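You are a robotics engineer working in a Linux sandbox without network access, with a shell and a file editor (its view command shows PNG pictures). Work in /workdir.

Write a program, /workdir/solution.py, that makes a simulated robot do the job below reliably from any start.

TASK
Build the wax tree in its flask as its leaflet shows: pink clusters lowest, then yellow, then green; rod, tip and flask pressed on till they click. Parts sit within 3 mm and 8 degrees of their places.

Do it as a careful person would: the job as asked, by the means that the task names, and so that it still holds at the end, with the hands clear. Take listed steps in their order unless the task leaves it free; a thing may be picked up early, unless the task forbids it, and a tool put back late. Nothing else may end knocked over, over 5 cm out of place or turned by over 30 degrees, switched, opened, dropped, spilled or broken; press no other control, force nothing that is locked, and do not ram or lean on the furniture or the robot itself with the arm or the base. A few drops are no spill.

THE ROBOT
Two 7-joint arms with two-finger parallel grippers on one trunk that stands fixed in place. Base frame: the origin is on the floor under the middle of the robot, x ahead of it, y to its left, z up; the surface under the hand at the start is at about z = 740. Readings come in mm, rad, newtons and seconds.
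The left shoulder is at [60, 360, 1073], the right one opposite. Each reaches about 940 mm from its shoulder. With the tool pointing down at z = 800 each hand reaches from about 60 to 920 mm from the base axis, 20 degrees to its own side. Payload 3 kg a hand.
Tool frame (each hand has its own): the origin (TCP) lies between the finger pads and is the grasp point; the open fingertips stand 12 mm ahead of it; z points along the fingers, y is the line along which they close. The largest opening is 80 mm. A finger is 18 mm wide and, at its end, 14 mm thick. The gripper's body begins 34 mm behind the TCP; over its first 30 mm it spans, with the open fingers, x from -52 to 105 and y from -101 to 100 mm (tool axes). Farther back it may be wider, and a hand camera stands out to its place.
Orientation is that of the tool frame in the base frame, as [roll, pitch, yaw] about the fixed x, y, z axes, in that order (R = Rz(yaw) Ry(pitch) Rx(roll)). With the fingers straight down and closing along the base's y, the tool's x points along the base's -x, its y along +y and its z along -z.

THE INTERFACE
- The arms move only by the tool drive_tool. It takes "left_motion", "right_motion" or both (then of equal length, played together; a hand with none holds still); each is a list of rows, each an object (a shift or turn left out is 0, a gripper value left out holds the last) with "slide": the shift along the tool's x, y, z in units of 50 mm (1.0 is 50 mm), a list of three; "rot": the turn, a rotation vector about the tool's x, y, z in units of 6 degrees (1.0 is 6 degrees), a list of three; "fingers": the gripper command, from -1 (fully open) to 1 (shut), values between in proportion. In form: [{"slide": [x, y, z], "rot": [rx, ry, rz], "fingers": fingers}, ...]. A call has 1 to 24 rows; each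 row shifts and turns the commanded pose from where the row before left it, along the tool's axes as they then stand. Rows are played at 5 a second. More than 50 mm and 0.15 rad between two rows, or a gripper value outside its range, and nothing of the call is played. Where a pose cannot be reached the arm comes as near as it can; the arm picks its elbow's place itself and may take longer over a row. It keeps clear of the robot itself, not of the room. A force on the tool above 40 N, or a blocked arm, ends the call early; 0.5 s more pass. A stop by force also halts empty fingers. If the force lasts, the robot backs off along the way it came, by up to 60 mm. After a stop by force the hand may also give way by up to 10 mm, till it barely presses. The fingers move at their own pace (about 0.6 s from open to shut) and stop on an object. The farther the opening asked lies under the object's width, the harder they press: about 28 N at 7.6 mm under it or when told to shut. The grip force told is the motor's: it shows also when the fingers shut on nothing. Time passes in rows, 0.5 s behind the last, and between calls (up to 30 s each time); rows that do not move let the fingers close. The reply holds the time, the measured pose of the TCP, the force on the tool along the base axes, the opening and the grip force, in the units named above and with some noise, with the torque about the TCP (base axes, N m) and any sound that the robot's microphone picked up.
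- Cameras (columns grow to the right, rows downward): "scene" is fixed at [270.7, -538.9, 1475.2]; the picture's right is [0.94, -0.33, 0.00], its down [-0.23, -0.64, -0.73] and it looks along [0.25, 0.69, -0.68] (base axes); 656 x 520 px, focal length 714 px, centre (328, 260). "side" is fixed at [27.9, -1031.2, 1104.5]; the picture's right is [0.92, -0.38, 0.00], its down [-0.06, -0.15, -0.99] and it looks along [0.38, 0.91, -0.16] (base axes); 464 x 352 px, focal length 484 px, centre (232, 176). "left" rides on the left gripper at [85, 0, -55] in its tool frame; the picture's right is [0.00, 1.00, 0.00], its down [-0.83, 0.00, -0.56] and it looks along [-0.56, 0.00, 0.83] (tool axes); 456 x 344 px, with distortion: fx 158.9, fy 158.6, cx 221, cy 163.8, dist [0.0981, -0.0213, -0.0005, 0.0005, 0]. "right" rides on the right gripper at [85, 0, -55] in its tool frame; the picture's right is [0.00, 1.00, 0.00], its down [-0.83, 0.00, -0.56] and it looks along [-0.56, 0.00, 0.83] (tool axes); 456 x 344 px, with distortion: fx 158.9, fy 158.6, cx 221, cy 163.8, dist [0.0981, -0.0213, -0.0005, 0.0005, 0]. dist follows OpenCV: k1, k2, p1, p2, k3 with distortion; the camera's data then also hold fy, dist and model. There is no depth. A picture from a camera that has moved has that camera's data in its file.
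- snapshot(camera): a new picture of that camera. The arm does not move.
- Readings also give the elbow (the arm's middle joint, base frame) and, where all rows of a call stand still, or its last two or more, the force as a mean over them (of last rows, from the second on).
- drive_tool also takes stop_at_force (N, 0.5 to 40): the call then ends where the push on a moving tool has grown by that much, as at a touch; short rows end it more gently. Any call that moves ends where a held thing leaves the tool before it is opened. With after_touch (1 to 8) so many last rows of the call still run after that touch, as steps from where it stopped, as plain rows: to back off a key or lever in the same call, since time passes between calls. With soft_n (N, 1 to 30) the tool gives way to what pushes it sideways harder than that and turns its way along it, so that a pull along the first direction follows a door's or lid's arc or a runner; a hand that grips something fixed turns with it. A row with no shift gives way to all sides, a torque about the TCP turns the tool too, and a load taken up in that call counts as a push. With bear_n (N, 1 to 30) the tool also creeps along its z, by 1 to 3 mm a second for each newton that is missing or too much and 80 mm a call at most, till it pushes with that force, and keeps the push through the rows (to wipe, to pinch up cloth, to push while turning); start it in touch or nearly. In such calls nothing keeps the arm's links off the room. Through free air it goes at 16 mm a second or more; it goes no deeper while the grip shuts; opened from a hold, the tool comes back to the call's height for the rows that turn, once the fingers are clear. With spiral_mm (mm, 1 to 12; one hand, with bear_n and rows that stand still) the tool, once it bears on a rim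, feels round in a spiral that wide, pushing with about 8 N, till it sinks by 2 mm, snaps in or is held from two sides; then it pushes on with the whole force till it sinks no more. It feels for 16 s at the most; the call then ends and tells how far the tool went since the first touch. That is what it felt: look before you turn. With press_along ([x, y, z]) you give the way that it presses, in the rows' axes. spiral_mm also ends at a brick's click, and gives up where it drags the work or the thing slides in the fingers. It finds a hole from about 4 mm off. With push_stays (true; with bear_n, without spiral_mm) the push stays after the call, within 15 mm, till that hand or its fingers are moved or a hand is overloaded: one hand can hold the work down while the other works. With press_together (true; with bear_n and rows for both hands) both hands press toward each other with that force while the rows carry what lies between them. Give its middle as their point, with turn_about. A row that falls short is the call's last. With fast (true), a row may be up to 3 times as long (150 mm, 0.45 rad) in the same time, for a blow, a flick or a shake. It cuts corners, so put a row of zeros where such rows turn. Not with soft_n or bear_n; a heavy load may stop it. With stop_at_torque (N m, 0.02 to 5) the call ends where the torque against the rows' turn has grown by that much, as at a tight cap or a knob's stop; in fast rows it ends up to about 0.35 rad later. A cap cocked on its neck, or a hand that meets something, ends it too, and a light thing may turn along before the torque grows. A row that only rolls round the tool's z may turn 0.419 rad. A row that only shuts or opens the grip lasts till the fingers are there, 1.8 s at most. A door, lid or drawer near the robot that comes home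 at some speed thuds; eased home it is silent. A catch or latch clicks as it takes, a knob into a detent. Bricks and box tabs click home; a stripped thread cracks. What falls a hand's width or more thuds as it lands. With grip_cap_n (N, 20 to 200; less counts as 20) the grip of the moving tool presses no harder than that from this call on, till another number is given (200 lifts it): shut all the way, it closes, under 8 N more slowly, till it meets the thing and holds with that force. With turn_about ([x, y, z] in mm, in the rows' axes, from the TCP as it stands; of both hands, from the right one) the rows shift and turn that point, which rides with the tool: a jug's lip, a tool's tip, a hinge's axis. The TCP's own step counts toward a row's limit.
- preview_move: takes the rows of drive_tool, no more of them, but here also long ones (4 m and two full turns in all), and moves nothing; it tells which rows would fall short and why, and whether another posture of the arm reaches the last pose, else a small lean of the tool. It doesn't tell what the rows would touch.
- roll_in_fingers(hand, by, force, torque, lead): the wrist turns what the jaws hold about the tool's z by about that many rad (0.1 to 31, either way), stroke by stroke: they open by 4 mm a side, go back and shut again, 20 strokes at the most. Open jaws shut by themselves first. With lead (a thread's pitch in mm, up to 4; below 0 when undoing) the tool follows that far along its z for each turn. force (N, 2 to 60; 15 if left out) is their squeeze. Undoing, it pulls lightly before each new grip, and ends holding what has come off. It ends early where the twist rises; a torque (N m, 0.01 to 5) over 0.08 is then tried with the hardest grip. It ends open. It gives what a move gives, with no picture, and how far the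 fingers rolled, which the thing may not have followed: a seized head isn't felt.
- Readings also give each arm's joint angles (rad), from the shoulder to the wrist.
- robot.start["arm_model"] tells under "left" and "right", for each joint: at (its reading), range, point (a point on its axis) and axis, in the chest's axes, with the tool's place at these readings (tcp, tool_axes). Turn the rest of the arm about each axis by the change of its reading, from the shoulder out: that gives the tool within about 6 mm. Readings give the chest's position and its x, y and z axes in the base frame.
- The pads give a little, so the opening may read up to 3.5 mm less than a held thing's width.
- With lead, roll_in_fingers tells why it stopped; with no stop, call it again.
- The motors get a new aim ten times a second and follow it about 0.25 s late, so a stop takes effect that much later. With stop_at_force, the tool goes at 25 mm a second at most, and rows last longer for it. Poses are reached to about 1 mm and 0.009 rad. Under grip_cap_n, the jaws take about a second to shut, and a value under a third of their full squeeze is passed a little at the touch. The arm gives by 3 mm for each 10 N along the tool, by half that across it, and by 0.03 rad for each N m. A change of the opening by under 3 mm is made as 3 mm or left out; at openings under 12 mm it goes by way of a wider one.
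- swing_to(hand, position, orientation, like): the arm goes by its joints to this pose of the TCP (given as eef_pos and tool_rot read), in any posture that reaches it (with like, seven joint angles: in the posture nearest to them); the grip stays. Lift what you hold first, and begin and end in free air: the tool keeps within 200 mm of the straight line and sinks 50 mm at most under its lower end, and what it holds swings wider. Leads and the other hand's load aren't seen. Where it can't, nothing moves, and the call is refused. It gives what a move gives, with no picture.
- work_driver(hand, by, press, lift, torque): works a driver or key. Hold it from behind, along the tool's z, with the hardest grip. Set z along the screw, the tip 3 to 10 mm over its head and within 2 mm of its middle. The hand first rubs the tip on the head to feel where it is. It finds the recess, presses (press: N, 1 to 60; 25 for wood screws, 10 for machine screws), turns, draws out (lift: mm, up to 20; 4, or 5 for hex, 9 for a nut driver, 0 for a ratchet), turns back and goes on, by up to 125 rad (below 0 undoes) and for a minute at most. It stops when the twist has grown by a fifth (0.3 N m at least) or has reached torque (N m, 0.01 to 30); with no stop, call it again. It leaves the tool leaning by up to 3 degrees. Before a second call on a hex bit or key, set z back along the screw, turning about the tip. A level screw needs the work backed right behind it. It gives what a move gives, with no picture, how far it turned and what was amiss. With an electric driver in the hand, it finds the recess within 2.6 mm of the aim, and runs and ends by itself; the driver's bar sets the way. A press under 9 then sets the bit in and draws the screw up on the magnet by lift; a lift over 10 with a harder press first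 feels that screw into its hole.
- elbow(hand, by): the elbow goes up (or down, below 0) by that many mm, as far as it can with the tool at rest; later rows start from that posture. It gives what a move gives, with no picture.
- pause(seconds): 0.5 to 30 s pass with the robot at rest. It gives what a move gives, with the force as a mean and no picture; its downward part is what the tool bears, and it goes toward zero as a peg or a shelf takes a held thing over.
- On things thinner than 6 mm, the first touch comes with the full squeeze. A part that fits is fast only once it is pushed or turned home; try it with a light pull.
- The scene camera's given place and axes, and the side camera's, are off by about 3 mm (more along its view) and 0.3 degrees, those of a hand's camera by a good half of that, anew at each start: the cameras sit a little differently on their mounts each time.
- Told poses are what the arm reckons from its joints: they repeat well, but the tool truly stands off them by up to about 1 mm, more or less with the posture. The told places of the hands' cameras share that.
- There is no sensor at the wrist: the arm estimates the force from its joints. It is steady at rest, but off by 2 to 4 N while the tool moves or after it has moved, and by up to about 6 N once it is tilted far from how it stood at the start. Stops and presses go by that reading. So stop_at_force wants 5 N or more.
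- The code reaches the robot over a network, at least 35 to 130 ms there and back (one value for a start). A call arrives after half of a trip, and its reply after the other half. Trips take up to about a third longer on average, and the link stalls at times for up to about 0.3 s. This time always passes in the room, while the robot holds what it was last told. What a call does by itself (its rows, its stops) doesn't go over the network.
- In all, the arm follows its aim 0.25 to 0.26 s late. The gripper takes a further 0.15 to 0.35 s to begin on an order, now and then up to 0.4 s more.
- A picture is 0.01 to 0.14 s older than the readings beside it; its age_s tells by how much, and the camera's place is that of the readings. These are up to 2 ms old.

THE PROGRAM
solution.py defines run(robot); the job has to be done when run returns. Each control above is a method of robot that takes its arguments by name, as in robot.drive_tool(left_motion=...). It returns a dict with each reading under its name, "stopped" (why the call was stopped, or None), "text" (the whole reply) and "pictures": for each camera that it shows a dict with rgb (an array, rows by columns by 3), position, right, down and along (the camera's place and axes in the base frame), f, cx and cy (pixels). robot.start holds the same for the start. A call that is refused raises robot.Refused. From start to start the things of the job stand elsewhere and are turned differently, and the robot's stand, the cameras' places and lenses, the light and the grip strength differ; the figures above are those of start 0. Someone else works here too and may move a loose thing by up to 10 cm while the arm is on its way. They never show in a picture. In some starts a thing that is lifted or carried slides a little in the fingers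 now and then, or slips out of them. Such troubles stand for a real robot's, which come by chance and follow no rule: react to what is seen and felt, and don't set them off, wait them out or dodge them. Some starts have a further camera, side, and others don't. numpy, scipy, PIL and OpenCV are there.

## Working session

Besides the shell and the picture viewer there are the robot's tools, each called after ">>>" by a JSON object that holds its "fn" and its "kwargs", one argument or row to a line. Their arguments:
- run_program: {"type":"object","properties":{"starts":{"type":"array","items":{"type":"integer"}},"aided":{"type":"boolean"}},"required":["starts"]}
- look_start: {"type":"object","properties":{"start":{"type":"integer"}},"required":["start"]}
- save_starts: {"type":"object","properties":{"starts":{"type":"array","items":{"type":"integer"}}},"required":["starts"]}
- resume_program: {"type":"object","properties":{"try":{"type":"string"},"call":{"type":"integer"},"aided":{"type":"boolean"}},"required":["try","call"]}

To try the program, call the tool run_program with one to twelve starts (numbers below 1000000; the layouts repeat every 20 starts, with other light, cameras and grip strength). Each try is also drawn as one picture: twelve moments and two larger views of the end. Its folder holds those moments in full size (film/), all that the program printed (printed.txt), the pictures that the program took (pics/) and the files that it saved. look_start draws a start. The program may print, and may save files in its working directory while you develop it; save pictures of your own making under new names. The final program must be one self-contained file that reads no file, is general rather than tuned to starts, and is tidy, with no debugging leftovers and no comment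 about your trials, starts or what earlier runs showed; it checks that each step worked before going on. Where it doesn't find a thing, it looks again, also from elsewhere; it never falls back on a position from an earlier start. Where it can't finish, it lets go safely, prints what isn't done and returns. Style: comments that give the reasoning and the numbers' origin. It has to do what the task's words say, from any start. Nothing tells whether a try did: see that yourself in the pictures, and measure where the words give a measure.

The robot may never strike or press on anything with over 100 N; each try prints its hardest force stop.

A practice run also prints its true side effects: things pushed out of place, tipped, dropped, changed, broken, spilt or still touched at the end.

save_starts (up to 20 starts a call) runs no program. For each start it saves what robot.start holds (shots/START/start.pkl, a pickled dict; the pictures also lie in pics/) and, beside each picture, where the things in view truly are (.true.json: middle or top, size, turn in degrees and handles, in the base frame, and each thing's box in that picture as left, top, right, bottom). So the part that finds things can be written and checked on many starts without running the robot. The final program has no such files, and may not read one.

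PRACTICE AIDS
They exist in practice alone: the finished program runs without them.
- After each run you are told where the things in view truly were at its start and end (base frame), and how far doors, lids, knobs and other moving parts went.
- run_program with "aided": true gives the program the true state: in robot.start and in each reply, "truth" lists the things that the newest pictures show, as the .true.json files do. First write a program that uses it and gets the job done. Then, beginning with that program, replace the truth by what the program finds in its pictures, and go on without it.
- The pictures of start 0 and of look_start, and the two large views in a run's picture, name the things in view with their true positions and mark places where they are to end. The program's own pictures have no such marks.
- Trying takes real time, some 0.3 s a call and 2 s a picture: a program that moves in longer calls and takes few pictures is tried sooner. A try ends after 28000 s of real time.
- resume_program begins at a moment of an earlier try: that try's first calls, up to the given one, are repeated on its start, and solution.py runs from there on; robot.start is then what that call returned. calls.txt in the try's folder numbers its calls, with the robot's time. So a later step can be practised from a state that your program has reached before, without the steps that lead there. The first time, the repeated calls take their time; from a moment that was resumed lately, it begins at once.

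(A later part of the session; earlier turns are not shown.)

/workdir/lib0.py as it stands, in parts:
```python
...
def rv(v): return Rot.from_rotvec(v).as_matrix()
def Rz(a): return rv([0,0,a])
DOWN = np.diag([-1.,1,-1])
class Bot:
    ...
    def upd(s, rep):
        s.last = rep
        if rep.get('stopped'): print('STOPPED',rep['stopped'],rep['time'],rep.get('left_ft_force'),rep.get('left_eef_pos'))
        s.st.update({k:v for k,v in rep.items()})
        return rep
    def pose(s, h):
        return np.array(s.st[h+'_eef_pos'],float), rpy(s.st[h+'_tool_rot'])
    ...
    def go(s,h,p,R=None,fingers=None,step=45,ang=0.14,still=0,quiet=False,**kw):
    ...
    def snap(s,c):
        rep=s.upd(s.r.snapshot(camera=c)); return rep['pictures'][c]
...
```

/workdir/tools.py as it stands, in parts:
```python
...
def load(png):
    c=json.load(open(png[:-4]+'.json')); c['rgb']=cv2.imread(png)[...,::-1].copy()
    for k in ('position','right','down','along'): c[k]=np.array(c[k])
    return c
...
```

>>> {"fn": "run_program", "kwargs": {
  "starts": [2],
  "aided": true
}}

```text
start 2: the program ran to its end; ended at 278 s after 275 calls; force stops 3, the hardest at 40 N; side effects: wax tier7 broken; picture: runs/017_start2/film.png
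truly, at the start (base frame, mm): sprue base middle [408.0, -88.0, 748.0], turned -1.0 degrees; bead cluster middle [518.0, 177.0, 746.0], turned 97.0 degrees; bead cluster middle [523.0, 456.0, 746.0], turned 37.0 degrees; disc cluster middle [609.0, 358.0, 746.0], turned -169.0 degrees; disc cluster middle [343.0, 26.0, 746.0], turned 82.0 degrees; earring cluster middle [542.0, 265.0, 746.0], turned 105.0 degrees; earring cluster middle [442.0, 269.0, 746.0], turned -10.0 degrees; earring cluster middle [524.0, 393.0, 746.0], turned -174.0 degrees; earring cluster middle [411.0, 208.0, 746.0], turned -102.0 degrees; flask sleeve middle [507.0, 78.0, 757.0], turned 31.0 degrees; sprue rod middle [605.0, 70.0, 805.0], turned -90.0 degrees; wax tip middle [442.0, 342.0, 747.0], turned -50.0 degrees; casting flask middle [621.0, -110.0, 770.0], turned -129.0 degrees; hatch panel middle [590.0, -213.0, 786.0], turned 180.0 degrees; barrel panel middle [590.0, -255.0, 786.0], turned 0.0 degrees; barrel panel middle [590.0, -293.0, 786.0], turned 0.0 degrees
truly, at the end (base frame, mm): sprue base middle [408.0, -88.0, 748.0], turned -1.0 degrees; bead cluster middle [518.0, 177.0, 746.0], turned 97.0 degrees; bead cluster middle [523.0, 456.0, 746.0], turned 37.0 degrees; disc cluster middle [609.0, 358.0, 746.0], turned -169.0 degrees; disc cluster middle [343.0, 26.0, 746.0], turned 82.0 degrees; earring cluster middle [540.0, 269.0, 746.0], turned 105.0 degrees; earring cluster middle [434.0, 273.0, 746.0], turned -9.0 degrees; earring cluster middle [512.0, 397.0, 746.0], turned -177.0 degrees; earring cluster middle [394.0, 210.0, 746.0], turned -104.0 degrees; flask sleeve middle [507.0, 78.0, 757.0], turned 31.0 degrees; sprue rod middle [605.0, 70.0, 805.0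], turned -90.0 degrees; wax tip middle [442.0, 342.0, 747.0], turned -50.0 degrees; casting flask middle [621.0, -110.0, 770.0], turned -129.0 degrees; bearing bush middle [358.0, -375.0, 748.0], turned -90.0 degrees; contact ring middle [415.0, -404.0, 746.0], turned -90.0 degrees; shaft spacer middle [425.0, -348.0, 751.0], turned -90.0 degrees
0.2  0.4  0.6] 18.7:18.4/0.1 16.3:16.3/2.5 up 16.3/2.3 z784.0 tilt0 after z746.0
15 3.5 7 [-1.   1.2  0.4] 18.7:19.0/0.0 16.9:16.3/0.3 up 16.3/0.3 z785.0 tilt0 after z746.0
25 4 5 [-1.4  1.3  0.1] 18.7:18.4/0.0 16.3:16.3/2.4 up 16.3/1.9 z786.0 tilt3 after z746.0
20 3.5 5 [-1.   1.   0.3] 18.7:19.0/0.0 16.9:16.3/0.6 up 16.3/0.5 z784.0 tilt1 after z746.0
25 5 7 [-1.3  0.9 -0. ] 18.7:18.4/0.1 16.3:17.3/5.2 up 17.3/5.0 z786.0 tilt1 after z746.0
20 4.5 7 [-1.4  1.2 -0.7] 18.7:18.4/0.0 16.3:17.3/5.1 up 17.3/5.5 z786.0 tilt1 after z746.0
STOPPED stopped in row 1 (left hand): the held thing left the tool; the commanded pose is now the measured one 153.5 [1.8, -0.9, 2.5] [436.0, 273.3, 759.2]
15 3.5 7 [-2.4  1.5 -0.3] 18.7:18.4/0.0 16.3:16.7/3.2 up 16.3/2.7 z785.0 tilt1 after z746.0
25 4 5 [-2.3  0.7 -0.9] 18.7:18.4/0.0 16.3:16.3/2.1 up 16.3/1.6 z785.0 tilt0 after z746.0
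20 3.5 5 [-2.8  0.9 -1.4] 18.7:17.3/0.4 15.2:16.0/5.1 up 16.0/4.9 z783.0 tilt2 after z746.0
STOPPED stopped in row 1 (left hand): the held thing left the tool; the commanded pose is now the measured one 190.5 [1.3, -1.1, 1.7] [518.8, 396.4, 756.2]
25 5 7 [-3.6  1.1 -1.4] 18.7:19.0/0.5 16.9:13.3/23.8CRACK up 16.7/0.1 z746.0 tilt0 after z746.0
20 4.5 7 [-2.7  1.1 -0.9] 18.7:18.7/0.1 16.6:15.6/0.0 up 15.6/0.0 z746.0 tilt0 after z746.0
15 3.5 7 [-3.6  1.3 -0.7] 18.7:18.7/0.1 16.6:15.6/0.0 up 15.6/0.1 z746.0 tilt0 after z746.0
STOPPED stopped in row 1 (left hand): the force on the tool passed its limit at 40 N (the readings are from after the stop); the commanded pose is now the measured one 229.1 [0.6, -1.2, 0.1] [407.5, 211.7, 758.9]
25 4 5 [-4.   1.4 -0.9] 18.7:18.7/0.1 16.6:16.0/4.1 up 16.0/3.3 z785.0 tilt1 after z746.0
STOPPED stopped in row 1 (left hand): the force on the tool passed its limit at 40 N (the readings are from after the stop); the commanded pose is now the measured one 238.6 [-1.5, -1.5, 2.8] [402.7, 211.0, 759.6]
STOPPED stopped in row 1 (left hand): the force on the tool passed its limit at 40 N (the readings are from after the stop); the commanded pose is now the measured one 239.8 [-0.6, -0.7, 0.8] [402.9, 211.4, 760.4]
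20 3.5 5 [-4.4  1.6 -0.6] 18.7:19.0/0.4 16.9:16.3/0.5 up 16.3/0.6 z785.0 tilt1 after z746.0
25 5 7 [-4.1  1.5 -0.1] 18.7:18.4/0.0 16.3:17.3/5.0 up 17.3/5.1 z785.0 tilt0 after z746.0
20 4.5 7 [-4.2  1.2  0.4] 18.7:18.4/0.0 16.3:17.0/4.3 up 17.0/4.8 z785.0 tilt1 after z746.0
15 3.5 7 [-4.3  1.1  0.4] 18.7:19.0/0.1 16.9:16.7/2.3 up 16.7/2.3 z786.0 tilt4 after z746.0
```

```bash
cd /workdir; cat lib0.py > solution.py && cat >> solution.py <<'EOF'
def wrap(a,per): return (a+per/2)%per-per/2
def run(robot):
    b=Bot(robot); L='left'
    def fing(w): return 1-w/40
    def W(): return b.st['left_gripper_width']
    def F(): return b.st['left_grip_force']
    def grip(w,**k):
        b.upd(robot.drive_tool(left_motion=[{'fingers':fing(w)}],**k))
        if b.last['stopped']: b.cmd[L]=b.pose(L)
        return '%s:%s/%s%s'%(round(w,1),W(),F(),'CRACK' if 'crack' in b.last['text'] else '')
    b.go('right',[350,-400,1100],DOWN,quiet=True)
    b.go(L,[450,300,1050],DOWN,quiet=True)
    b.snap('left'); T=b.st['truth']
    cl=[t for t in T if 'cluster' in t['name']]
    rod=np.array([t for t in robot.start['truth'] if 'rod' in t['name']][0]['centre'])
    def near(name,c):
        b.snap('left'); t=[t for t in b.st['truth'] if t['name']==name]
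        if not t: return None
        return min(t,key=lambda t:np.linalg.norm(np.array(t['centre'][:2])-c[:2]))
    for t in cl:
        c=np.array(t['centre'],float)
        if np.linalg.norm(c[:2]-rod[:2])<135 or c[0]>rod[0]+30: continue
        yaw=wrap(np.radians(t['yaw']+90),np.pi); R=Rz(yaw)@DOWN
        b.go(L,[*b.cmd[L][0][:2],900],quiet=True); b.go(L,[c[0],c[1],900],R,fingers=fing(55),quiet=True)
        b.go(L,[c[0],c[1],790],R,quiet=True)
        for z,d in ((755,2.9),(755,2.2),(757,1.5)):
            t=near(t['name'],c)
            if t is None or t['centre'][2]>750 or t['tilt']>5: print('   lost',t); break
            c=np.array(t['centre'],float); yaw=wrap(np.radians(t['yaw']+90),np.pi); R=Rz(yaw)@DOWN
            b.go(L,[c[0],c[1],770],R,quiet=True); b.go(L,[c[0],c[1],z],R,quiet=True,step=5,still=2)
            p,_=b.pose(L)
            s=grip(t['size'][0]+d)
            s+=' '+grip(W()-2.0)
            if F()<0.4: s+=' '+grip(W()-2.0)
            r=b.go(L,[c[0],c[1],800],R,quiet=True,step=15,still=1); s+=' up %s/%s'%(W(),F())
            u=near(t['name'],c); s+=' z%s tilt%s dyaw%s'%(u['centre'][2],u['tilt'],u['yaw']-t['yaw'])
            b.go(L,[c[0],c[1],z+1],R,quiet=True,step=15,still=1); grip(55)
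            b.go(L,[c[0],c[1],790],R,quiet=True,step=15)
            print(t['name'][:4],z,np.round(p-[c[0],c[1],z],1),s)
EOF
```

```text
(no output)
```

>>> {"fn": "run_program", "kwargs": {
  "starts": [2],
  "aided": true
}}

```text
start 2: the program ran to its end; ended at 290 s after 271 calls; force stops 1, the hardest at 40 N; side effects: none; picture: runs/018_start2/film.png
truly, at the start (base frame, mm): sprue base middle [408.0, -88.0, 748.0], turned -1.0 degrees; bead cluster middle [518.0, 177.0, 746.0], turned 97.0 degrees; bead cluster middle [523.0, 456.0, 746.0], turned 37.0 degrees; disc cluster middle [609.0, 358.0, 746.0], turned -169.0 degrees; disc cluster middle [343.0, 26.0, 746.0], turned 82.0 degrees; earring cluster middle [542.0, 265.0, 746.0], turned 105.0 degrees; earring cluster middle [442.0, 269.0, 746.0], turned -10.0 degrees; earring cluster middle [524.0, 393.0, 746.0], turned -174.0 degrees; earring cluster middle [411.0, 208.0, 746.0], turned -102.0 degrees; flask sleeve middle [507.0, 78.0, 757.0], turned 31.0 degrees; sprue rod middle [605.0, 70.0, 805.0], turned -90.0 degrees; wax tip middle [442.0, 342.0, 747.0], turned -50.0 degrees; casting flask middle [621.0, -110.0, 770.0], turned -129.0 degrees; hatch panel middle [590.0, -213.0, 786.0], turned 180.0 degrees; barrel panel middle [590.0, -255.0, 786.0], turned 0.0 degrees; barrel panel middle [590.0, -293.0, 786.0], turned 0.0 degrees
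truly, at the end (base frame, mm): sprue base middle [408.0, -88.0, 748.0], turned -1.0 degrees; bead cluster middle [517.0, 174.0, 746.0], turned 97.0 degrees; bead cluster middle [523.0, 454.0, 746.0], turned 37.0 degrees; disc cluster middle [608.0, 357.0, 746.0], turned -169.0 degrees; disc cluster middle [343.0, 25.0, 746.0], turned 82.0 degrees; earring cluster middle [542.0, 265.0, 746.0], turned 104.0 degrees; earring cluster middle [443.0, 269.0, 746.0], turned -10.0 degrees; earring cluster middle [536.0, 316.0, 746.0], turned 170.0 degrees; earring cluster middle [410.0, 208.0, 746.0], turned -102.0 degrees; flask sleeve middle [507.0, 78.0, 757.0], turned 31.0 degrees; sprue rod middle [605.0, 70.0, 805.0], turned -90.0 degrees; wax tip middle [442.0, 342.0, 747.0], turned -50.0 degrees; casting flask middle [621.0, -110.0, 770.0], turned -129.0 degrees; bearing bush middle [358.0, -375.0, 748.0], turned -90.0 degrees; contact ring middle [415.0, -404.0, 746.0], turned -90.0 degrees; shaft spacer middle [425.0, -348.0, 751.0], turned -90.0 degrees
757 [-0.9  0.  -0.2] 47.5:47.6/0.0 45.6:45.6/2.2 up 45.6/1.9 z788.0 tilt0 dyaw0.0
bead 755 [-0.4 -0.2 -0.9] 48.9:48.6/0.1 46.6:45.9/1.2 up 45.9/0.6 z791.0 tilt0 dyaw0.0
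bead 755 [-1.  -0.3 -1.2] 48.2:47.9/0.0 45.9:45.6/2.6 up 45.6/2.1 z791.0 tilt0 dyaw0.0
bead 757 [-0.3 -0.1 -1.2] 47.5:47.6/0.0 45.6:45.6/2.8 up 45.6/2.9 z789.0 tilt0 dyaw0.0
disc 755 [ 0.3 -0.1 -1.2] 47.9:47.6/0.0 45.6:44.9/0.4 up 44.9/0.5 z790.0 tilt0 dyaw0.0
disc 755 [-0.1 -0.1 -0.8] 47.2:46.9/0.0 44.9:44.5/2.1 up 44.5/1.9 z790.0 tilt0 dyaw0.0
STOPPED stopped in row 1 (left hand): the held thing left the tool; the commanded pose is now the measured one 100.5 [0.9, -0.1, 1.6] [608.0, 356.8, 756.1]
disc 757 [ 0.  -0.3 -0.9] 46.5:46.2/0.0 44.2:44.2/1.9 up 44.2/2.2 z789.0 tilt0 dyaw0.0
disc 755 [-0.4  0.   0.2] 47.9:48.3/0.2 46.3:45.2/0.0 43.2:43.9/4.1 up 43.9/4.3 z790.0 tilt0 dyaw0.0
disc 755 [-0.2 -0.1  0.2] 47.2:46.9/0.0 44.9:44.5/1.9 up 44.5/1.9 z790.0 tilt0 dyaw0.0
disc 757 [-0.4 -0.1  0. ] 46.5:46.6/0.0 44.6:44.2/2.7 up 44.2/2.2 z788.0 tilt0 dyaw0.0
STOPPED stopped in row 4 (left hand): the force on the tool passed its limit at 40 N (the readings are from after the stop); the commanded pose is now the measured one 154.9 [-0.2, -0.5, 4.7] [541.5, 264.2, 763.5]
STOP stopped in row 4 (left hand): the force on the tool passed its limit at 40 N (the readings are from after the stop); the commanded pose is now the measured one
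earr 755 [-0.6 -0.5  7.3] 49.9:50.7/2.9 48.7:48.6/3.5 up 47.6/0.0 z746.0 tilt0 dyaw0.0
earr 755 [ 0.1 -0.4  7.1] 49.2:50.0/3.4 48.0:50.0/3.0 up 49.0/0.0 z746.0 tilt0 dyaw0.0
earr 757 [ 0.7 -0.7  5.2] 48.5:49.3/1.1 47.3:46.6/1.0 up 46.2/0.0 z746.0 tilt0 dyaw0.0
earr 755 [ 0.4 -0.1 -0.5] 49.9:49.6/0.1 47.6:46.9/0.6 up 46.9/0.0 z791.0 tilt0 dyaw0.0
earr 755 [ 0.2  0.2 -0.8] 49.2:49.0/0.2 47.0:46.2/1.2 up 46.2/1.4 z790.0 tilt0 dyaw0.0
earr 757 [ 0.1 -0.1 -1.3] 48.5:48.3/0.2 46.3:46.2/1.7 up 46.2/2.2 z789.0 tilt0 dyaw0.0
earr 755 [ 0.   0.1 -2.7] 49.9:50.0/0.0 48.0:47.3/0.0 45.3:45.6/4.1 up 45.6/4.4 z791.0 tilt0 dyaw0.0
earr 755 [ 0.2 -0.2 -2.7] 49.2:49.6/0.1 47.6:46.9/0.5 up 46.9/0.8 z791.0 tilt0 dyaw0.0
earr 757 [ 0.   0.  -2.8] 48.5:49.0/0.1 47.0:49.0/0.1 47.0:49.0/0.0 up 49.0/0.0 z746.0 tilt0 dyaw0.0
earr 755 [-0.2  0.2 -2.1] 49.9:49.6/0.0 47.6:46.9/0.2 44.9:45.9/5.1 up 45.6/5.3 z790.0 tilt0 dyaw0.0
earr 755 [-0.2  0.  -2.8] 49.2:48.6/0.1 46.6:46.2/1.8 up 46.2/1.1 z791.0 tilt0 dyaw0.0
earr 757 [-0.2  0.1 -2.7] 48.5:48.3/0.0 46.3:46.2/2.8 up 46.2/2.1 z788.0 tilt0 dyaw0.0
```

```bash
cd /workdir && cat runs/018_start2/printed.txt
```

```text
bead 755 [-0.4  0.2  0.2] 48.9:49.0/0.0 47.0:46.2/0.4 up 46.2/0.7 z791.0 tilt0 dyaw0.0
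bead 755 [-0.1 -0.6 -0.3] 48.2:47.9/0.0 45.9:45.6/1.9 up 45.6/1.9 z790.0 tilt0 dyaw0.0
bead 757 [-0.9  0.  -0.2] 47.5:47.6/0.0 45.6:45.6/2.2 up 45.6/1.9 z788.0 tilt0 dyaw0.0
bead 755 [-0.4 -0.2 -0.9] 48.9:48.6/0.1 46.6:45.9/1.2 up 45.9/0.6 z791.0 tilt0 dyaw0.0
bead 755 [-1.  -0.3 -1.2] 48.2:47.9/0.0 45.9:45.6/2.6 up 45.6/2.1 z791.0 tilt0 dyaw0.0
bead 757 [-0.3 -0.1 -1.2] 47.5:47.6/0.0 45.6:45.6/2.8 up 45.6/2.9 z789.0 tilt0 dyaw0.0
disc 755 [ 0.3 -0.1 -1.2] 47.9:47.6/0.0 45.6:44.9/0.4 up 44.9/0.5 z790.0 tilt0 dyaw0.0
disc 755 [-0.1 -0.1 -0.8] 47.2:46.9/0.0 44.9:44.5/2.1 up 44.5/1.9 z790.0 tilt0 dyaw0.0
STOPPED stopped in row 1 (left hand): the held thing left the tool; the commanded pose is now the measured one 100.5 [0.9, -0.1, 1.6] [608.0, 356.8, 756.1]
disc 757 [ 0.  -0.3 -0.9] 46.5:46.2/0.0 44.2:44.2/1.9 up 44.2/2.2 z789.0 tilt0 dyaw0.0
disc 755 [-0.4  0.   0.2] 47.9:48.3/0.2 46.3:45.2/0.0 43.2:43.9/4.1 up 43.9/4.3 z790.0 tilt0 dyaw0.0
disc 755 [-0.2 -0.1  0.2] 47.2:46.9/0.0 44.9:44.5/1.9 up 44.5/1.9 z790.0 tilt0 dyaw0.0
disc 757 [-0.4 -0.1  0. ] 46.5:46.6/0.0 44.6:44.2/2.7 up 44.2/2.2 z788.0 tilt0 dyaw0.0
STOPPED stopped in row 4 (left hand): the force on the tool passed its limit at 40 N (the readings are from after the stop); the commanded pose is now the measured one 154.9 [-0.2, -0.5, 4.7] [541.5, 264.2, 763.5]
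STOP stopped in row 4 (left hand): the force on the tool passed its limit at 40 N (the readings are from after the stop); the commanded pose is now the measured one
earr 755 [-0.6 -0.5  7.3] 49.9:50.7/2.9 48.7:48.6/3.5 up 47.6/0.0 z746.0 tilt0 dyaw0.0
earr 755 [ 0.1 -0.4  7.1] 49.2:50.0/3.4 48.0:50.0/3.0 up 49.0/0.0 z746.0 tilt0 dyaw0.0
earr 757 [ 0.7 -0.7  5.2] 48.5:49.3/1.1 47.3:46.6/1.0 up 46.2/0.0 z746.0 tilt0 dyaw0.0
earr 755 [ 0.4 -0.1 -0.5] 49.9:49.6/0.1 47.6:46.9/0.6 up 46.9/0.0 z791.0 tilt0 dyaw0.0
earr 755 [ 0.2  0.2 -0.8] 49.2:49.0/0.2 47.0:46.2/1.2 up 46.2/1.4 z790.0 tilt0 dyaw0.0
earr 757 [ 0.1 -0.1 -1.3] 48.5:48.3/0.2 46.3:46.2/1.7 up 46.2/2.2 z789.0 tilt0 dyaw0.0
earr 755 [ 0.   0.1 -2.7] 49.9:50.0/0.0 48.0:47.3/0.0 45.3:45.6/4.1 up 45.6/4.4 z791.0 tilt0 dyaw0.0
earr 755 [ 0.2 -0.2 -2.7] 49.2:49.6/0.1 47.6:46.9/0.5 up 46.9/0.8 z791.0 tilt0 dyaw0.0
earr 757 [ 0.   0.  -2.8] 48.5:49.0/0.1 47.0:49.0/0.1 47.0:49.0/0.0 up 49.0/0.0 z746.0 tilt0 dyaw0.0
earr 755 [-0.2  0.2 -2.1] 49.9:49.6/0.0 47.6:46.9/0.2 44.9:45.9/5.1 up 45.6/5.3 z790.0 tilt0 dyaw0.0
earr 755 [-0.2  0.  -2.8] 49.2:48.6/0.1 46.6:46.2/1.8 up 46.2/1.1 z791.0 tilt0 dyaw0.0
earr 757 [-0.2  0.1 -2.7] 48.5:48.3/0.0 46.3:46.2/2.8 up 46.2/2.1 z788.0 tilt0 dyaw0.0
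```

```bash
cd /workdir
python3 - <<'EOF'
import pickle,json,glob,numpy as np,cv2
L={}
for s in range(20):
    T={}
    for f in glob.glob(f'shots/{s}/pics/*.true.json'):
        for t in json.load(open(f))['things']: T[(t['name'],tuple(t['centre']))]=t
    L[s]=list(T.values())
pickle.dump(L,open('layouts.pkl','wb'))
col={'bead':(200,150,255),'disc':(0,220,255),'earr':(0,200,0),'spru':(0,0,255),'wax ':(0,0,200),'flas':(0,120,255),'cast':(200,200,200)}
ims=[]
for s,T in L.items():
    im=np.full((300,360,3),60,np.uint8); k=0.36
    def P(x,y): return (int((520-y)*k),int((1000-x)*k))
    for t in T:
        c=t['centre']; sz=t['size']; a=np.radians(t['yaw'])
        l,w=(sz[2],sz[0]) if 'casting' in t['name'] else sz[:2]
        pts=[P(c[0]+i*l/2*np.cos(a)-j*w/2*np.sin(a),c[1]+i*l/2*np.sin(a)+j*w/2*np.cos(a)) for i,j in((1,1),(1,-1),(-1,-1),(-1,1))]
        cc=col.get(t['name'][:4],(255,255,255))
        if 'leaflet' in t['name']: cv2.polylines(im,[np.array(pts)],True,(255,255,255))
        elif 'base' in t['name']: cv2.circle(im,P(*c[:2]),13,(0,0,0),-1)
        elif 'sleeve' in t['name']: cv2.circle(im,P(*c[:2]),12,cc,2)
        elif 'rod' in t['name']: cv2.circle(im,P(*c[:2]),7,(255,0,255),2)
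        else: cv2.fillPoly(im,[np.array(pts)],cc)
    cv2.circle(im,P(60,360),int(800*k),(120,120,0)); cv2.circle(im,P(60,-360),int(800*k),(120,0,120))
    cv2.putText(im,str(s),(4,16),0,.6,(255,255,255),2); im[-1]=0; im[:,-1]=0; ims.append(im)
    print(s,len([t for t in T if 'cluster' in t['name']]),[(t['name'][:7],t['centre'][:2],t['yaw']) for t in T if 'casting' in t['name'] or 'base' in t['name']])
cv2.imwrite('v/layouts.png',np.vstack([np.hstack(ims[i:i+4]) for i in range(0,20,4)]))
EOF
```

```text
0 8 [('sprue b', [491.0, 105.0], 65.0), ('casting', [534.0, -126.0], 91.0)]
1 8 [('sprue b', [734.0, 231.0], 81.0), ('casting', [795.0, -117.0], -92.0)]
2 8 [('sprue b', [408.0, -88.0], -1.0), ('casting', [621.0, -110.0], -129.0)]
3 8 [('sprue b', [386.0, 56.0], 145.0), ('casting', [659.0, -57.0], 26.0)]
4 8 [('sprue b', [723.0, 251.0], -166.0), ('casting', [643.0, -125.0], 148.0)]
5 8 [('sprue b', [491.0, 181.0], 155.0), ('casting', [415.0, -13.0], 76.0)]
6 8 [('sprue b', [514.0, -51.0], -122.0), ('casting', [790.0, -120.0], 11.0)]
7 8 [('sprue b', [435.0, 115.0], -3.0), ('casting', [536.0, 68.0], 81.0)]
8 8 [('sprue b', [511.0, -74.0], -82.0), ('casting', [336.0, -111.0], -162.0)]
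9 8 [('sprue b', [481.0, 394.0], -138.0), ('casting', [623.0, -91.0], 52.0)]
10 8 [('sprue b', [605.0, 138.0], 5.0), ('casting', [688.0, -104.0], 171.0)]
11 8 [('sprue b', [531.0, 119.0], -96.0), ('casting', [638.0, 179.0], 65.0)]
12 8 [('sprue b', [624.0, 96.0], -173.0), ('casting', [722.0, -69.0], -126.0)]
13 8 [('sprue b', [742.0, 117.0], 166.0), ('casting', [591.0, -81.0], -51.0)]
14 8 [('sprue b', [538.0, 123.0], -154.0), ('casting', [739.0, 110.0], -99.0)]
15 8 [('sprue b', [403.0, 74.0], -92.0), ('casting', [719.0, 249.0], 143.0)]
16 8 [('sprue b', [390.0, 143.0], -13.0), ('casting', [740.0, -134.0], 65.0)]
17 8 [('sprue b', [347.0, 125.0], 34.0), ('casting', [601.0, -122.0], 168.0)]
18 8 [('sprue b', [312.0, -61.0], -13.0), ('casting', [640.0, 18.0], -54.0)]
19 8 [('sprue b', [643.0, 397.0], 40.0), ('casting', [782.0, -113.0], -19.0)]
```

View /workdir/v/layouts.png

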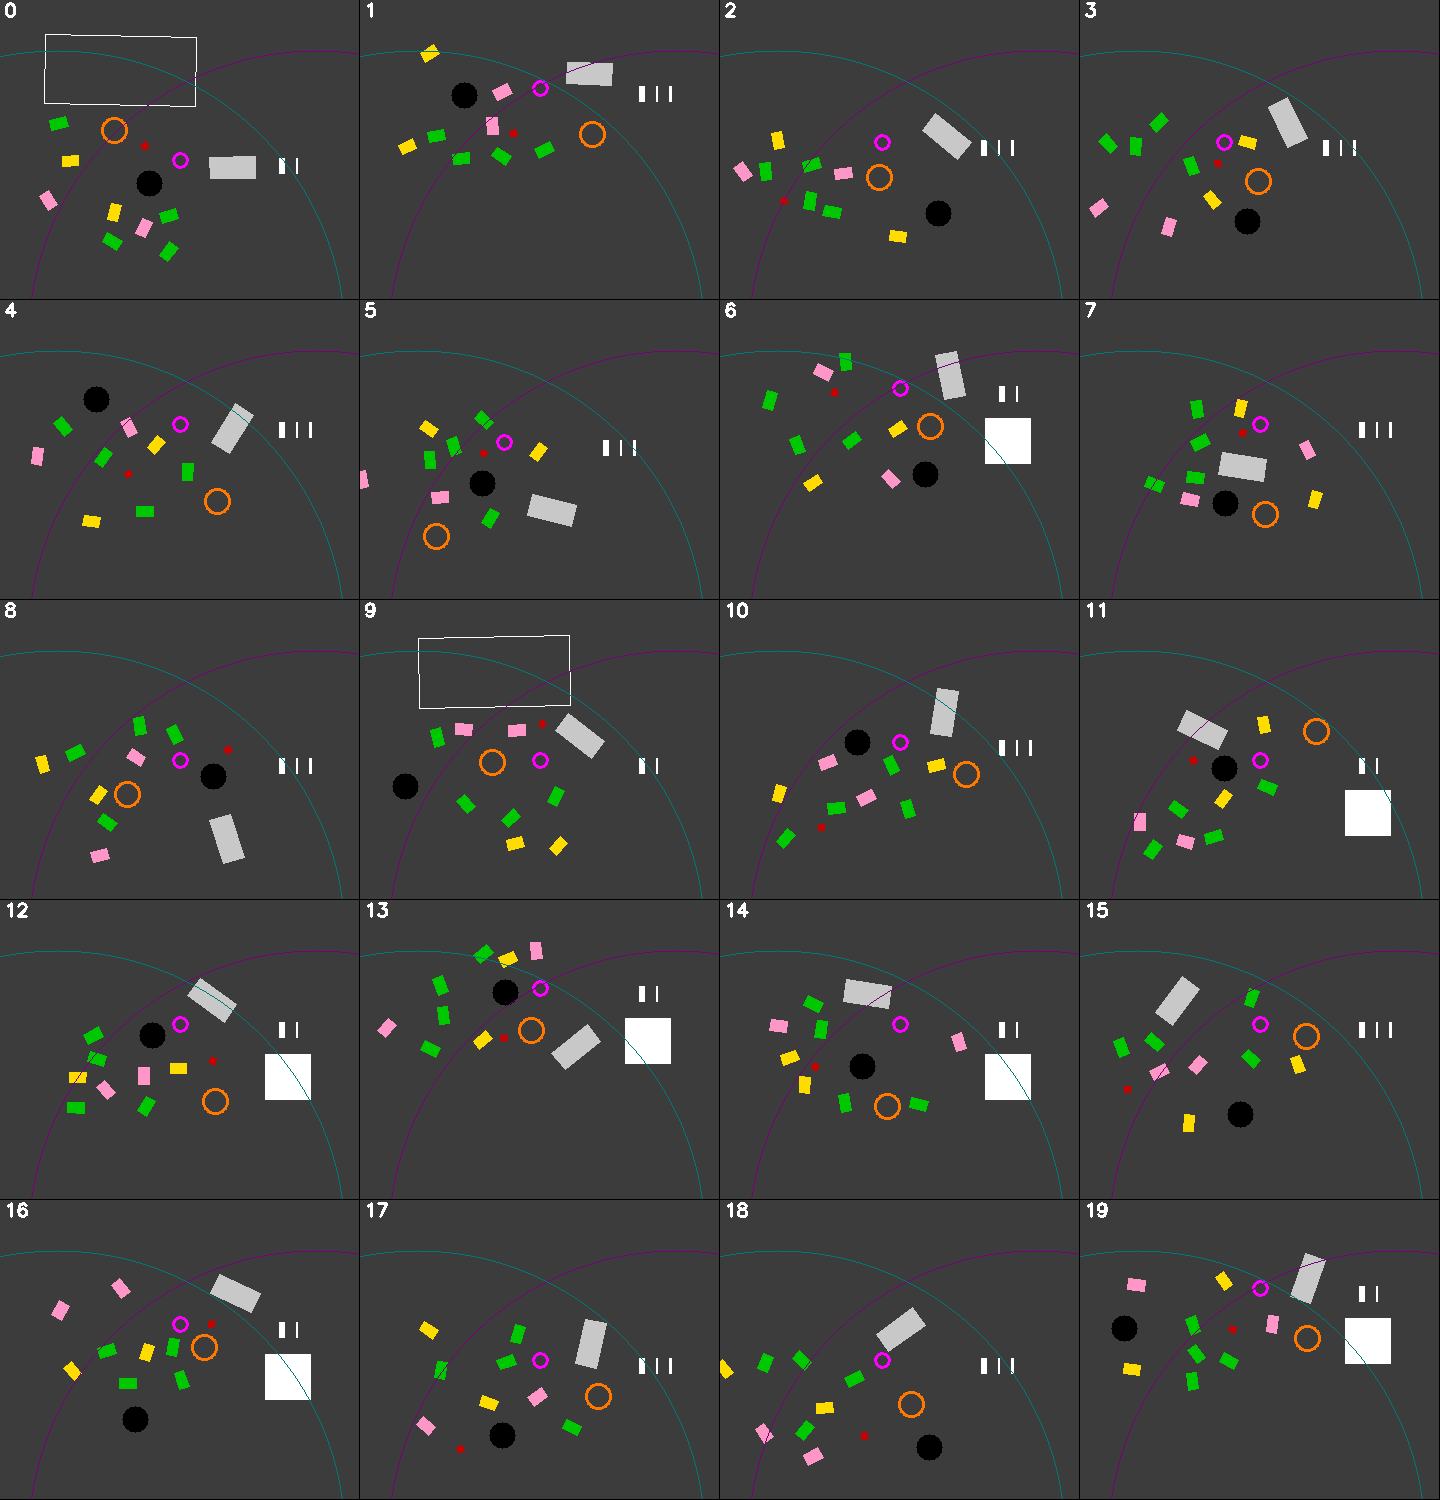

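```bash
cd /workdir && python3 - <<'EOF'
import pickle,numpy as np
L=pickle.load(open('layouts.pkl','rb'))
for s,T in L.items():
    o=[]
    for t in T:
        if 'leaflet' in t['name'] or 'panel' in t['name'] or 'plate' in t['name']: continue
        c=np.array(t['centre'][:2]); dl=np.linalg.norm(c-[60,360]); dr=np.linalg.norm(c-[60,-360])
        if dl>775: o.append((t['name'][:9],tuple(map(int,c)),int(t['yaw']),int(dl),int(dr)))
    if o: print(s,o)
st=pickle.load(open('shots/0/start.pkl','rb'))
print(st.keys()); 
for k,v in st['arm_model']['left'].items(): print(k,v)
EOF
```

```text
1 [('disc clus', (851, 326), -56, 791, 1047), ('casting f', (795, -117), -92, 876, 774)]
6 [('earring c', (828, 171), -175, 790, 933), ('casting f', (790, -120), 11, 873, 768)]
10 [('casting f', (688, -104), 171, 780, 678)]
12 [('casting f', (722, -69), -126, 788, 723)]
13 [('bead clus', (859, 31), 4, 864, 889), ('disc clus', (836, 108), -65, 815, 906), ('earring c', (850, 177), -52, 810, 955)]
16 [('casting f', (740, -134), 65, 840, 716)]
19 [('casting f', (782, -113), -19, 863, 763)]
dict_keys(['stopped', 'text', 'time', 'left_eef_pos', 'left_tool_rot', 'left_ft_force', 'left_torque', 'left_gripper_width', 'left_grip_force', 'left_joint angles', 'left_elbow', 'right_eef_pos', 'right_tool_rot', 'right_ft_force', 'right_torque', 'right_gripper_width', 'right_grip_force', 'right_joint angles', 'right_elbow', 'chest position', 'chest axes', 'pictures', 'arm_model'])
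at [-0.07802, -0.61558, 0.0075, 2.70107, 0.00541, 1.05558, -0.07348]
range [[-2.86234, 2.86234], [-1.72788, 1.72788], [-2.86234, 2.86234], [0.10472, 3.03687], [-2.86234, 2.86234], [-0.57596, 3.12414], [-3.64774, 2.07694]]
point [[60.0, 360.0, 0.0], [60.0, 360.0, 0.0], [-121.9, 345.8, 258.0], [-54.7, 350.4, 305.6], [319.1, 377.8, 188.4], [319.1, 377.8, 188.4], [406.9, 384.4, 81.4]]
axis [[0.0, 0.0, -1.0], [-0.0779, 0.997, 0.0], [0.5756, 0.045, -0.8165], [-0.0718, 0.9974, 0.0043], [-0.868, -0.0646, 0.4924], [-0.0744, 0.9972, -0.0003], [-0.0004, 0.0003, 1.0]]
slides [False, False, False, False, False, False, False]
tcp [407.0, 384.3, -18.6]
tool_axes [[-1.0, -0.001, -0.0004], [-0.001, 1.0, -0.0003], [0.0004, -0.0003, -1.0]]
```

```bash
cd /workdir
cat lib0.py > solution.py && cat >> solution.py <<'EOF'
def wrap(a,per): return (a+per/2)%per-per/2
def Ry(a): return rv([0,a,0])
def run(robot):
    b=Bot(robot); L='left'
    def fing(w): return 1-w/40
    def W(): return b.st['left_gripper_width']
    def F(): return b.st['left_grip_force']
    def heard(): return [l for l in b.last['text'].split('\n') if 'heard' in l]
    def grip(w,**k):
        b.upd(robot.drive_tool(left_motion=[{'fingers':fing(w)}],**k))
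        if b.last['stopped']: b.cmd[L]=b.pose(L)
        return '%s:%s/%s%s'%(round(w,1),W(),F(),heard())
    def exact(p,R,**k):
        b.go(L,p,R,quiet=True,still=1,**k); q,_=b.pose(L)
        if np.linalg.norm(q-p)>1.2:
            b.cmd[L]=(q,b.cmd[L][1]); b.go(L,p,R,quiet=True,still=1)
    def near(name,c=None,cam='left'):
        b.snap(cam); t=[t for t in b.st['truth'] if t['name']==name]
        if not t: return None
        if c is None: return t[0]
        return min(t,key=lambda t:np.linalg.norm(np.array(t['centre'])[:len(c)]-c))
    def show(t): return None if t is None else (t['centre'],t['yaw'],t['tilt'],t['foot_top_z'])
    def up(z): b.go(L,[*b.cmd[L][0][:2],z],quiet=True)
    def Y(yaw,c):
        br=np.arctan2(c[1]-360,c[0]-60)
        return br-0.6+wrap(yaw-br+0.6,np.pi)
    def turn(p,yaw):
        R0=b.cmd[L][1]; y0=np.arctan2(-R0[1,0],-R0[0,0]); y0=wrap(y0+1.2,2*np.pi)-1.2
        if abs(yaw-y0)>2.5: b.go(L,(b.cmd[L][0]+p)/2,Rz((yaw+y0)/2)@DOWN,quiet=True)
        b.go(L,p,Rz(yaw)@DOWN,quiet=True); return Rz(yaw)@DOWN
    b.go('right',[350,-450,1100],DOWN,quiet=True)
    b.go(L,[520,200,1100],DOWN,quiet=True)
    b.snap('left'); T={(t['name'],tuple(t['centre'])):t for t in b.st['truth']+robot.start['truth']}.values()
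    get=lambda n:[t for t in T if t['name']==n]
    rod=np.array(get('sprue rod')[0]['centre']); base=np.array(get('sprue base')[0]['centre'])
    b.go(L,[*rod[:2],900],DOWN,fingers=fing(40),quiet=True); exact([*rod[:2],843],DOWN); print(grip(0))
    up(900); b.go(L,[*base[:2],900],quiet=True); exact([*base[:2],856],DOWN)
    b.go(L,[*base[:2],832],step=2,stop_at_force=25); print(heard()); grip(40); up(900)
    print(show(near('sprue rod')),show(near('sprue base')))
    k=0; axis=-0.6
    offs=[(0,0),(0,0),(1.5,0),(0,-1.5),(0,0),(-2.5,0),(0,2.5),(3.5,0)]
    for name,w0,g in (('bead cluster',16.55,0),('disc cluster',16.55,0),('earring cluster',46.8,np.pi/2)):
        for t in get(name):
            c=np.array(t['centre'],float)
            R=turn(np.array([c[0],c[1],900]),Y(np.radians(t['yaw'])+g,c)); grip(w0+7)
            b.go(L,[c[0],c[1],815],R,quiet=True)
            t=near(name,c[:2]); c=np.array(t['centre'],float); R=turn(np.array([c[0],c[1],815]),Y(np.radians(t['yaw'])+g,c))
            exact([c[0],c[1],772],R); exact([c[0],c[1],756],R,step=5)
            s=grip(w0+2.25); s+=' '+grip(min(W()-2.0,w0+0.5))
            up(900); yaw=Y(axis+k*np.pi/2+g,base)
            rod=np.array(near('sprue rod',cam='scene')['centre']) if False else rod
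            R=turn(np.array([*base[:2],900]),yaw)
            r=near('sprue rod'); base=np.array(r['centre']); h=near(name,[*base[:2],890])
            p=np.array([base[0]+offs[k][0],base[1]+offs[k][1],878]); exact(p,R); b.snap('left')
            p[2]=max(832,762+11*k+16+2); b.go(L,p,R,step=3,quiet=True,still=1); s+=' F %s %s'%(b.st['left_ft_force'],heard())
            h2=near(name,[*base[:2],p[2]-10]); r2=near('sprue rod')
            s+=' '+grip(w0+7); up(900)
            h3=near(name,[*base[:2],766+11*k])
            print(k,offs[k],s,'\n    held',show(h),'low',show(h2),'rod',show(r2),'\n    end',show(h3)); k+=1
    t=near('wax tip',cam='scene') or get('wax tip')[0]; c=np.array(t['centre'],float)
    R=turn(np.array([c[0],c[1],900]),Y(0,c)); grip(30); exact([c[0],c[1],772],R); exact([c[0],c[1],758],R,step=5); print(grip(0)); up(900)
    R=turn(np.array([*base[:2],900]),Y(0,base)); base=np.array(near('sprue rod')['centre']); exact([*base[:2],880],R)
    b.go(L,[*base[:2],850],step=2,stop_at_force=25); print(heard()); grip(40); up(900); print('tip',show(near('wax tip')))
    t=get('casting flask')[0]; c=np.array(t['centre'],float); a=np.radians(t['yaw']); e=np.array([np.cos(a),np.sin(a),0])
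    if e[1]<0: e=-e
    yaw=np.arctan2(e[1],e[0]); R=Rz(yaw)@DOWN@Ry(-np.radians(45)); print(R.round(2))
    p=c+e*49+[0,0,1]
    up(930); turn(p+[0,0,160],yaw); b.go(L,p+[0,0,160],R,fingers=-1); b.go(L,p-60*R[:,2],R); b.snap('left'); b.go(L,p,R,step=10,stop_at_force=10); print(grip(0))
    b.go(L,p+[0,0,30],R,step=10,still=3); print('flask',show(near('casting flask')))
    b.go(L,p+[0,0,160],R,step=20,still=3); print('flask',show(near('casting flask')))
    R2=Rz(-0.5)@DOWN@Ry(np.radians(45)); q=np.array([480,250,930.])
    b.go(L,q,R2,step=20,ang=0.1,still=3); print('flask',show(near('casting flask')))
    b.go(L,[480,250,865],R2); b.go(L,[480,250,845],R2,step=2,stop_at_force=6); print(grip(80)); print('flask',show(near('casting flask')))
    b.go(L,b.cmd[L][0]-70*R2[:,2],R2); R=Rz(-0.5)@DOWN; b.go(L,[480,250,930],R); t=near('casting flask'); print('flask',show(t)); c=np.array(t['centre'])
    exact([c[0],c[1],890],R); exact([c[0],c[1],858],R,step=10); print(grip(0)); up(1010); b.go(L,[*base[:2],1010],R); base=np.array(near('sprue base')['centre']); exact([*base[:2],1000],R); print(show(near('casting flask')))
    b.go(L,[*base[:2],882],R,step=10,stop_at_force=8); print(heard()); b.go(L,[*base[:2],850],R,step=2,stop_at_force=30); print(heard()); grip(80); up(940); print('flask',show(near('casting flask')),show(near('sprue base')))
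    t=get('flask sleeve')[0]; c=np.array(t['centre'],float); R=turn(np.array([c[0],c[1],940]),0.7)
    exact([c[0],c[1],800],R); exact([c[0],c[1],768],R,step=10); print(grip(0)); up(940); b.go(L,[*base[:2],940],R); exact([*base[:2],910],R); print(show(near('flask sleeve')))
    b.go(L,[*base[:2],870],R,step=2,stop_at_force=25); print(heard()); grip(80); up(960); print('sleeve',show(near('flask sleeve')),show(near('casting flask')))
    b.go(L,[base[0]+80,base[1]+100,1000],DOWN); b.snap('left')
EOF
```

```text
(no output)
```

>>> {"fn": "run_program", "kwargs": {
  "starts": [2],
  "aided": true
}}

```text
start 2: the program ran to its end; ended at 302 s after 258 calls; force stops 0; side effects: none; picture: runs/019_start2/film.png
truly, at the start (base frame, mm): sprue base middle [408.0, -88.0, 748.0], turned -1.0 degrees; bead cluster middle [518.0, 177.0, 746.0], turned 97.0 degrees; bead cluster middle [523.0, 456.0, 746.0], turned 37.0 degrees; disc cluster middle [609.0, 358.0, 746.0], turned -169.0 degrees; disc cluster middle [343.0, 26.0, 746.0], turned 82.0 degrees; earring cluster middle [542.0, 265.0, 746.0], turned 105.0 degrees; earring cluster middle [442.0, 269.0, 746.0], turned -10.0 degrees; earring cluster middle [524.0, 393.0, 746.0], turned -174.0 degrees; earring cluster middle [411.0, 208.0, 746.0], turned -102.0 degrees; flask sleeve middle [507.0, 78.0, 757.0], turned 31.0 degrees; sprue rod middle [605.0, 70.0, 805.0], turned -90.0 degrees; wax tip middle [442.0, 342.0, 747.0], turned -50.0 degrees; casting flask middle [621.0, -110.0, 770.0], turned -129.0 degrees; hatch panel middle [590.0, -213.0, 786.0], turned 180.0 degrees; barrel panel middle [590.0, -255.0, 786.0], turned 0.0 degrees; barrel panel middle [590.0, -293.0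, 786.0], turned 0.0 degrees
truly, at the end (base frame, mm): sprue base middle [408.0, -88.0, 748.0], turned -1.0 degrees; bead cluster middle [408.0, -88.0, 766.0], turned 144.0 degrees; bead cluster middle [408.0, -88.0, 776.0], turned -126.0 degrees; disc cluster middle [408.0, -88.0, 787.0], turned 143.0 degrees; disc cluster middle [407.0, -89.0, 798.0], turned 55.0 degrees; earring cluster middle [407.0, -88.0, 810.0], turned -35.0 degrees; earring cluster middle [408.0, -88.0, 820.0], turned 70.0 degrees; earring cluster middle [408.0, -88.0, 831.0], turned 148.0 degrees; earring cluster middle [408.0, -88.0, 843.0], turned -121.0 degrees; flask sleeve middle [412.0, -84.0, 833.0], turned 54.0 degrees; sprue rod middle [408.0, -88.0, 802.0], turned -90.0 degrees; wax tip middle [408.0, -88.0, 856.0], turned -50.0 degrees; casting flask middle [426.0, 181.0, 770.0], turned -64.0 degrees; hatch panel middle [590.0, -213.0, 786.0], turned 180.0 degrees; end plate middle [458.0, -230.0, 753.0], turned -90.0 degrees; barrel panel middle [590.0, -255.0, 786.0], turned 0.0 degrees
 819.0])
left go [651.8 -71.9 931. ] err [-1.1 -1.  -0.8] [0.07 0.13 0.23] F [2.6, 2.2, -4.3] w 59.2 t 245.8 []
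flask ([631.0, -97.0, 907.0], -133.0, 79, [866.0, 949.0])
STOPPED stopped in row 19 (left hand): the held thing left the tool; the commanded pose is now the measured one 250.2 [1.1, -0.6, 0.7] [490.4, 225.7, 930.2]
STOP stopped in row 19 (left hand): the held thing left the tool; the commanded pose is now the measured one
left go [480. 250. 930.] err [ 10.4 -24.3   0.2] [ 1.21 -6.81  4.59] F [1.1, -0.6, 0.7] w 0.0 t 250.2 ['heard: thud']
flask ([428.0, 182.0, 776.0], -55.0, 96, [730.0, 823.0])
left go [480. 250. 865.] err [-0.4  0.1  0.4] [-0.07  0.01  0.2 ] F [1.4, -1.2, 2.5] w 0.0 t 251.3 []
left go [480. 250. 845.] err [-0.1  0.4  0.3] [-0.05 -0.06  0.27] F [2.3, -0.1, 3.1] w 0.0 t 253.8 []
80:79.9/0.0[]
flask ([426.0, 181.0, 770.0], -64.0, 90, [729.0, 811.0])
left go [523.4 226.3 894.5] err [-0.6  0.3  0.5] [-0.02 -0.08 -0.06] F [-0.1, -1.4, 1.6] w 79.9 t 256.3 []
left go [480. 250. 930.] err [-0.3  0.3  1. ] [-0.   -0.19 -0.15] F [1.6, -0.1, -1.2] w 79.9 t 258.1 []
flask ([426.0, 181.0, 770.0], -64.0, 90, [729.0, 811.0])
0:0.0/17.5[]
left go [ 408.  -88. 1010.] err [-0.6  0.1  0.6] [ 0.39  0.05 -0.15] F [0.3, 0.6, 0.1] w 0.0 t 265.8 []
([426.0, 181.0, 770.0], -64.0, 90, [729.0, 811.0])
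left go [408. -88. 882.] err [0.2 0.4 0.6] [ 0.08 -0.04 -0.15] F [1.4, -0.7, 1.9] w 0.0 t 272.2 []
[]
STOPPED stopped in row 13 (left hand): the force on the tool changed by as much as was asked; the commanded pose now lies on the row's line, as far along as the tool got 275.4 [0.2, 0.1, 5.6] [408.7, -89.5, 875.6]
STOP stopped in row 13 (left hand): the force on the tool changed by as much as was asked; the commanded pose now lies on the row's line, as far along as the tool got
left go [408. -88. 850.] err [ 0.7 -1.5 25.6] [-0.11 -0.4  -0.26] F [0.2, 0.1, 5.6] w 0.0 t 275.4 []
[]
flask ([426.0, 181.0, 770.0], -64.0, 90, [729.0, 811.0]) ([408.0, -88.0, 748.0], -1.0, 0, [740.0, 756.0])
0:31.3/28.1[]
left go [408. -88. 940.] err [ 1.5 -0.3  0. ] [0.18 0.38 0.32] F [1.2, -0.2, -0.7] w 31.3 t 290.2 []
([409.0, -88.0, 893.0], 35.0, 0, [876.0, 910.0])
left go [408. -88. 870.] err [ 0.5 -1.6  9.2] [-0.    0.15  0.26] F [-0.3, 2.2, 18.4] w 31.3 t 296.8 []
[]
sleeve ([412.0, -84.0, 833.0], 54.0, 37, [800.0, 866.0]) ([426.0, 181.0, 770.0], -64.0, 90, [729.0, 811.0])
left go [ 488.   12. 1000.] err [ 0.3  0.3 -0.5] [-0.09  0.29 -0.21] F [0.1, -1.1, 0.0] w 79.6 t 301.8 []
```

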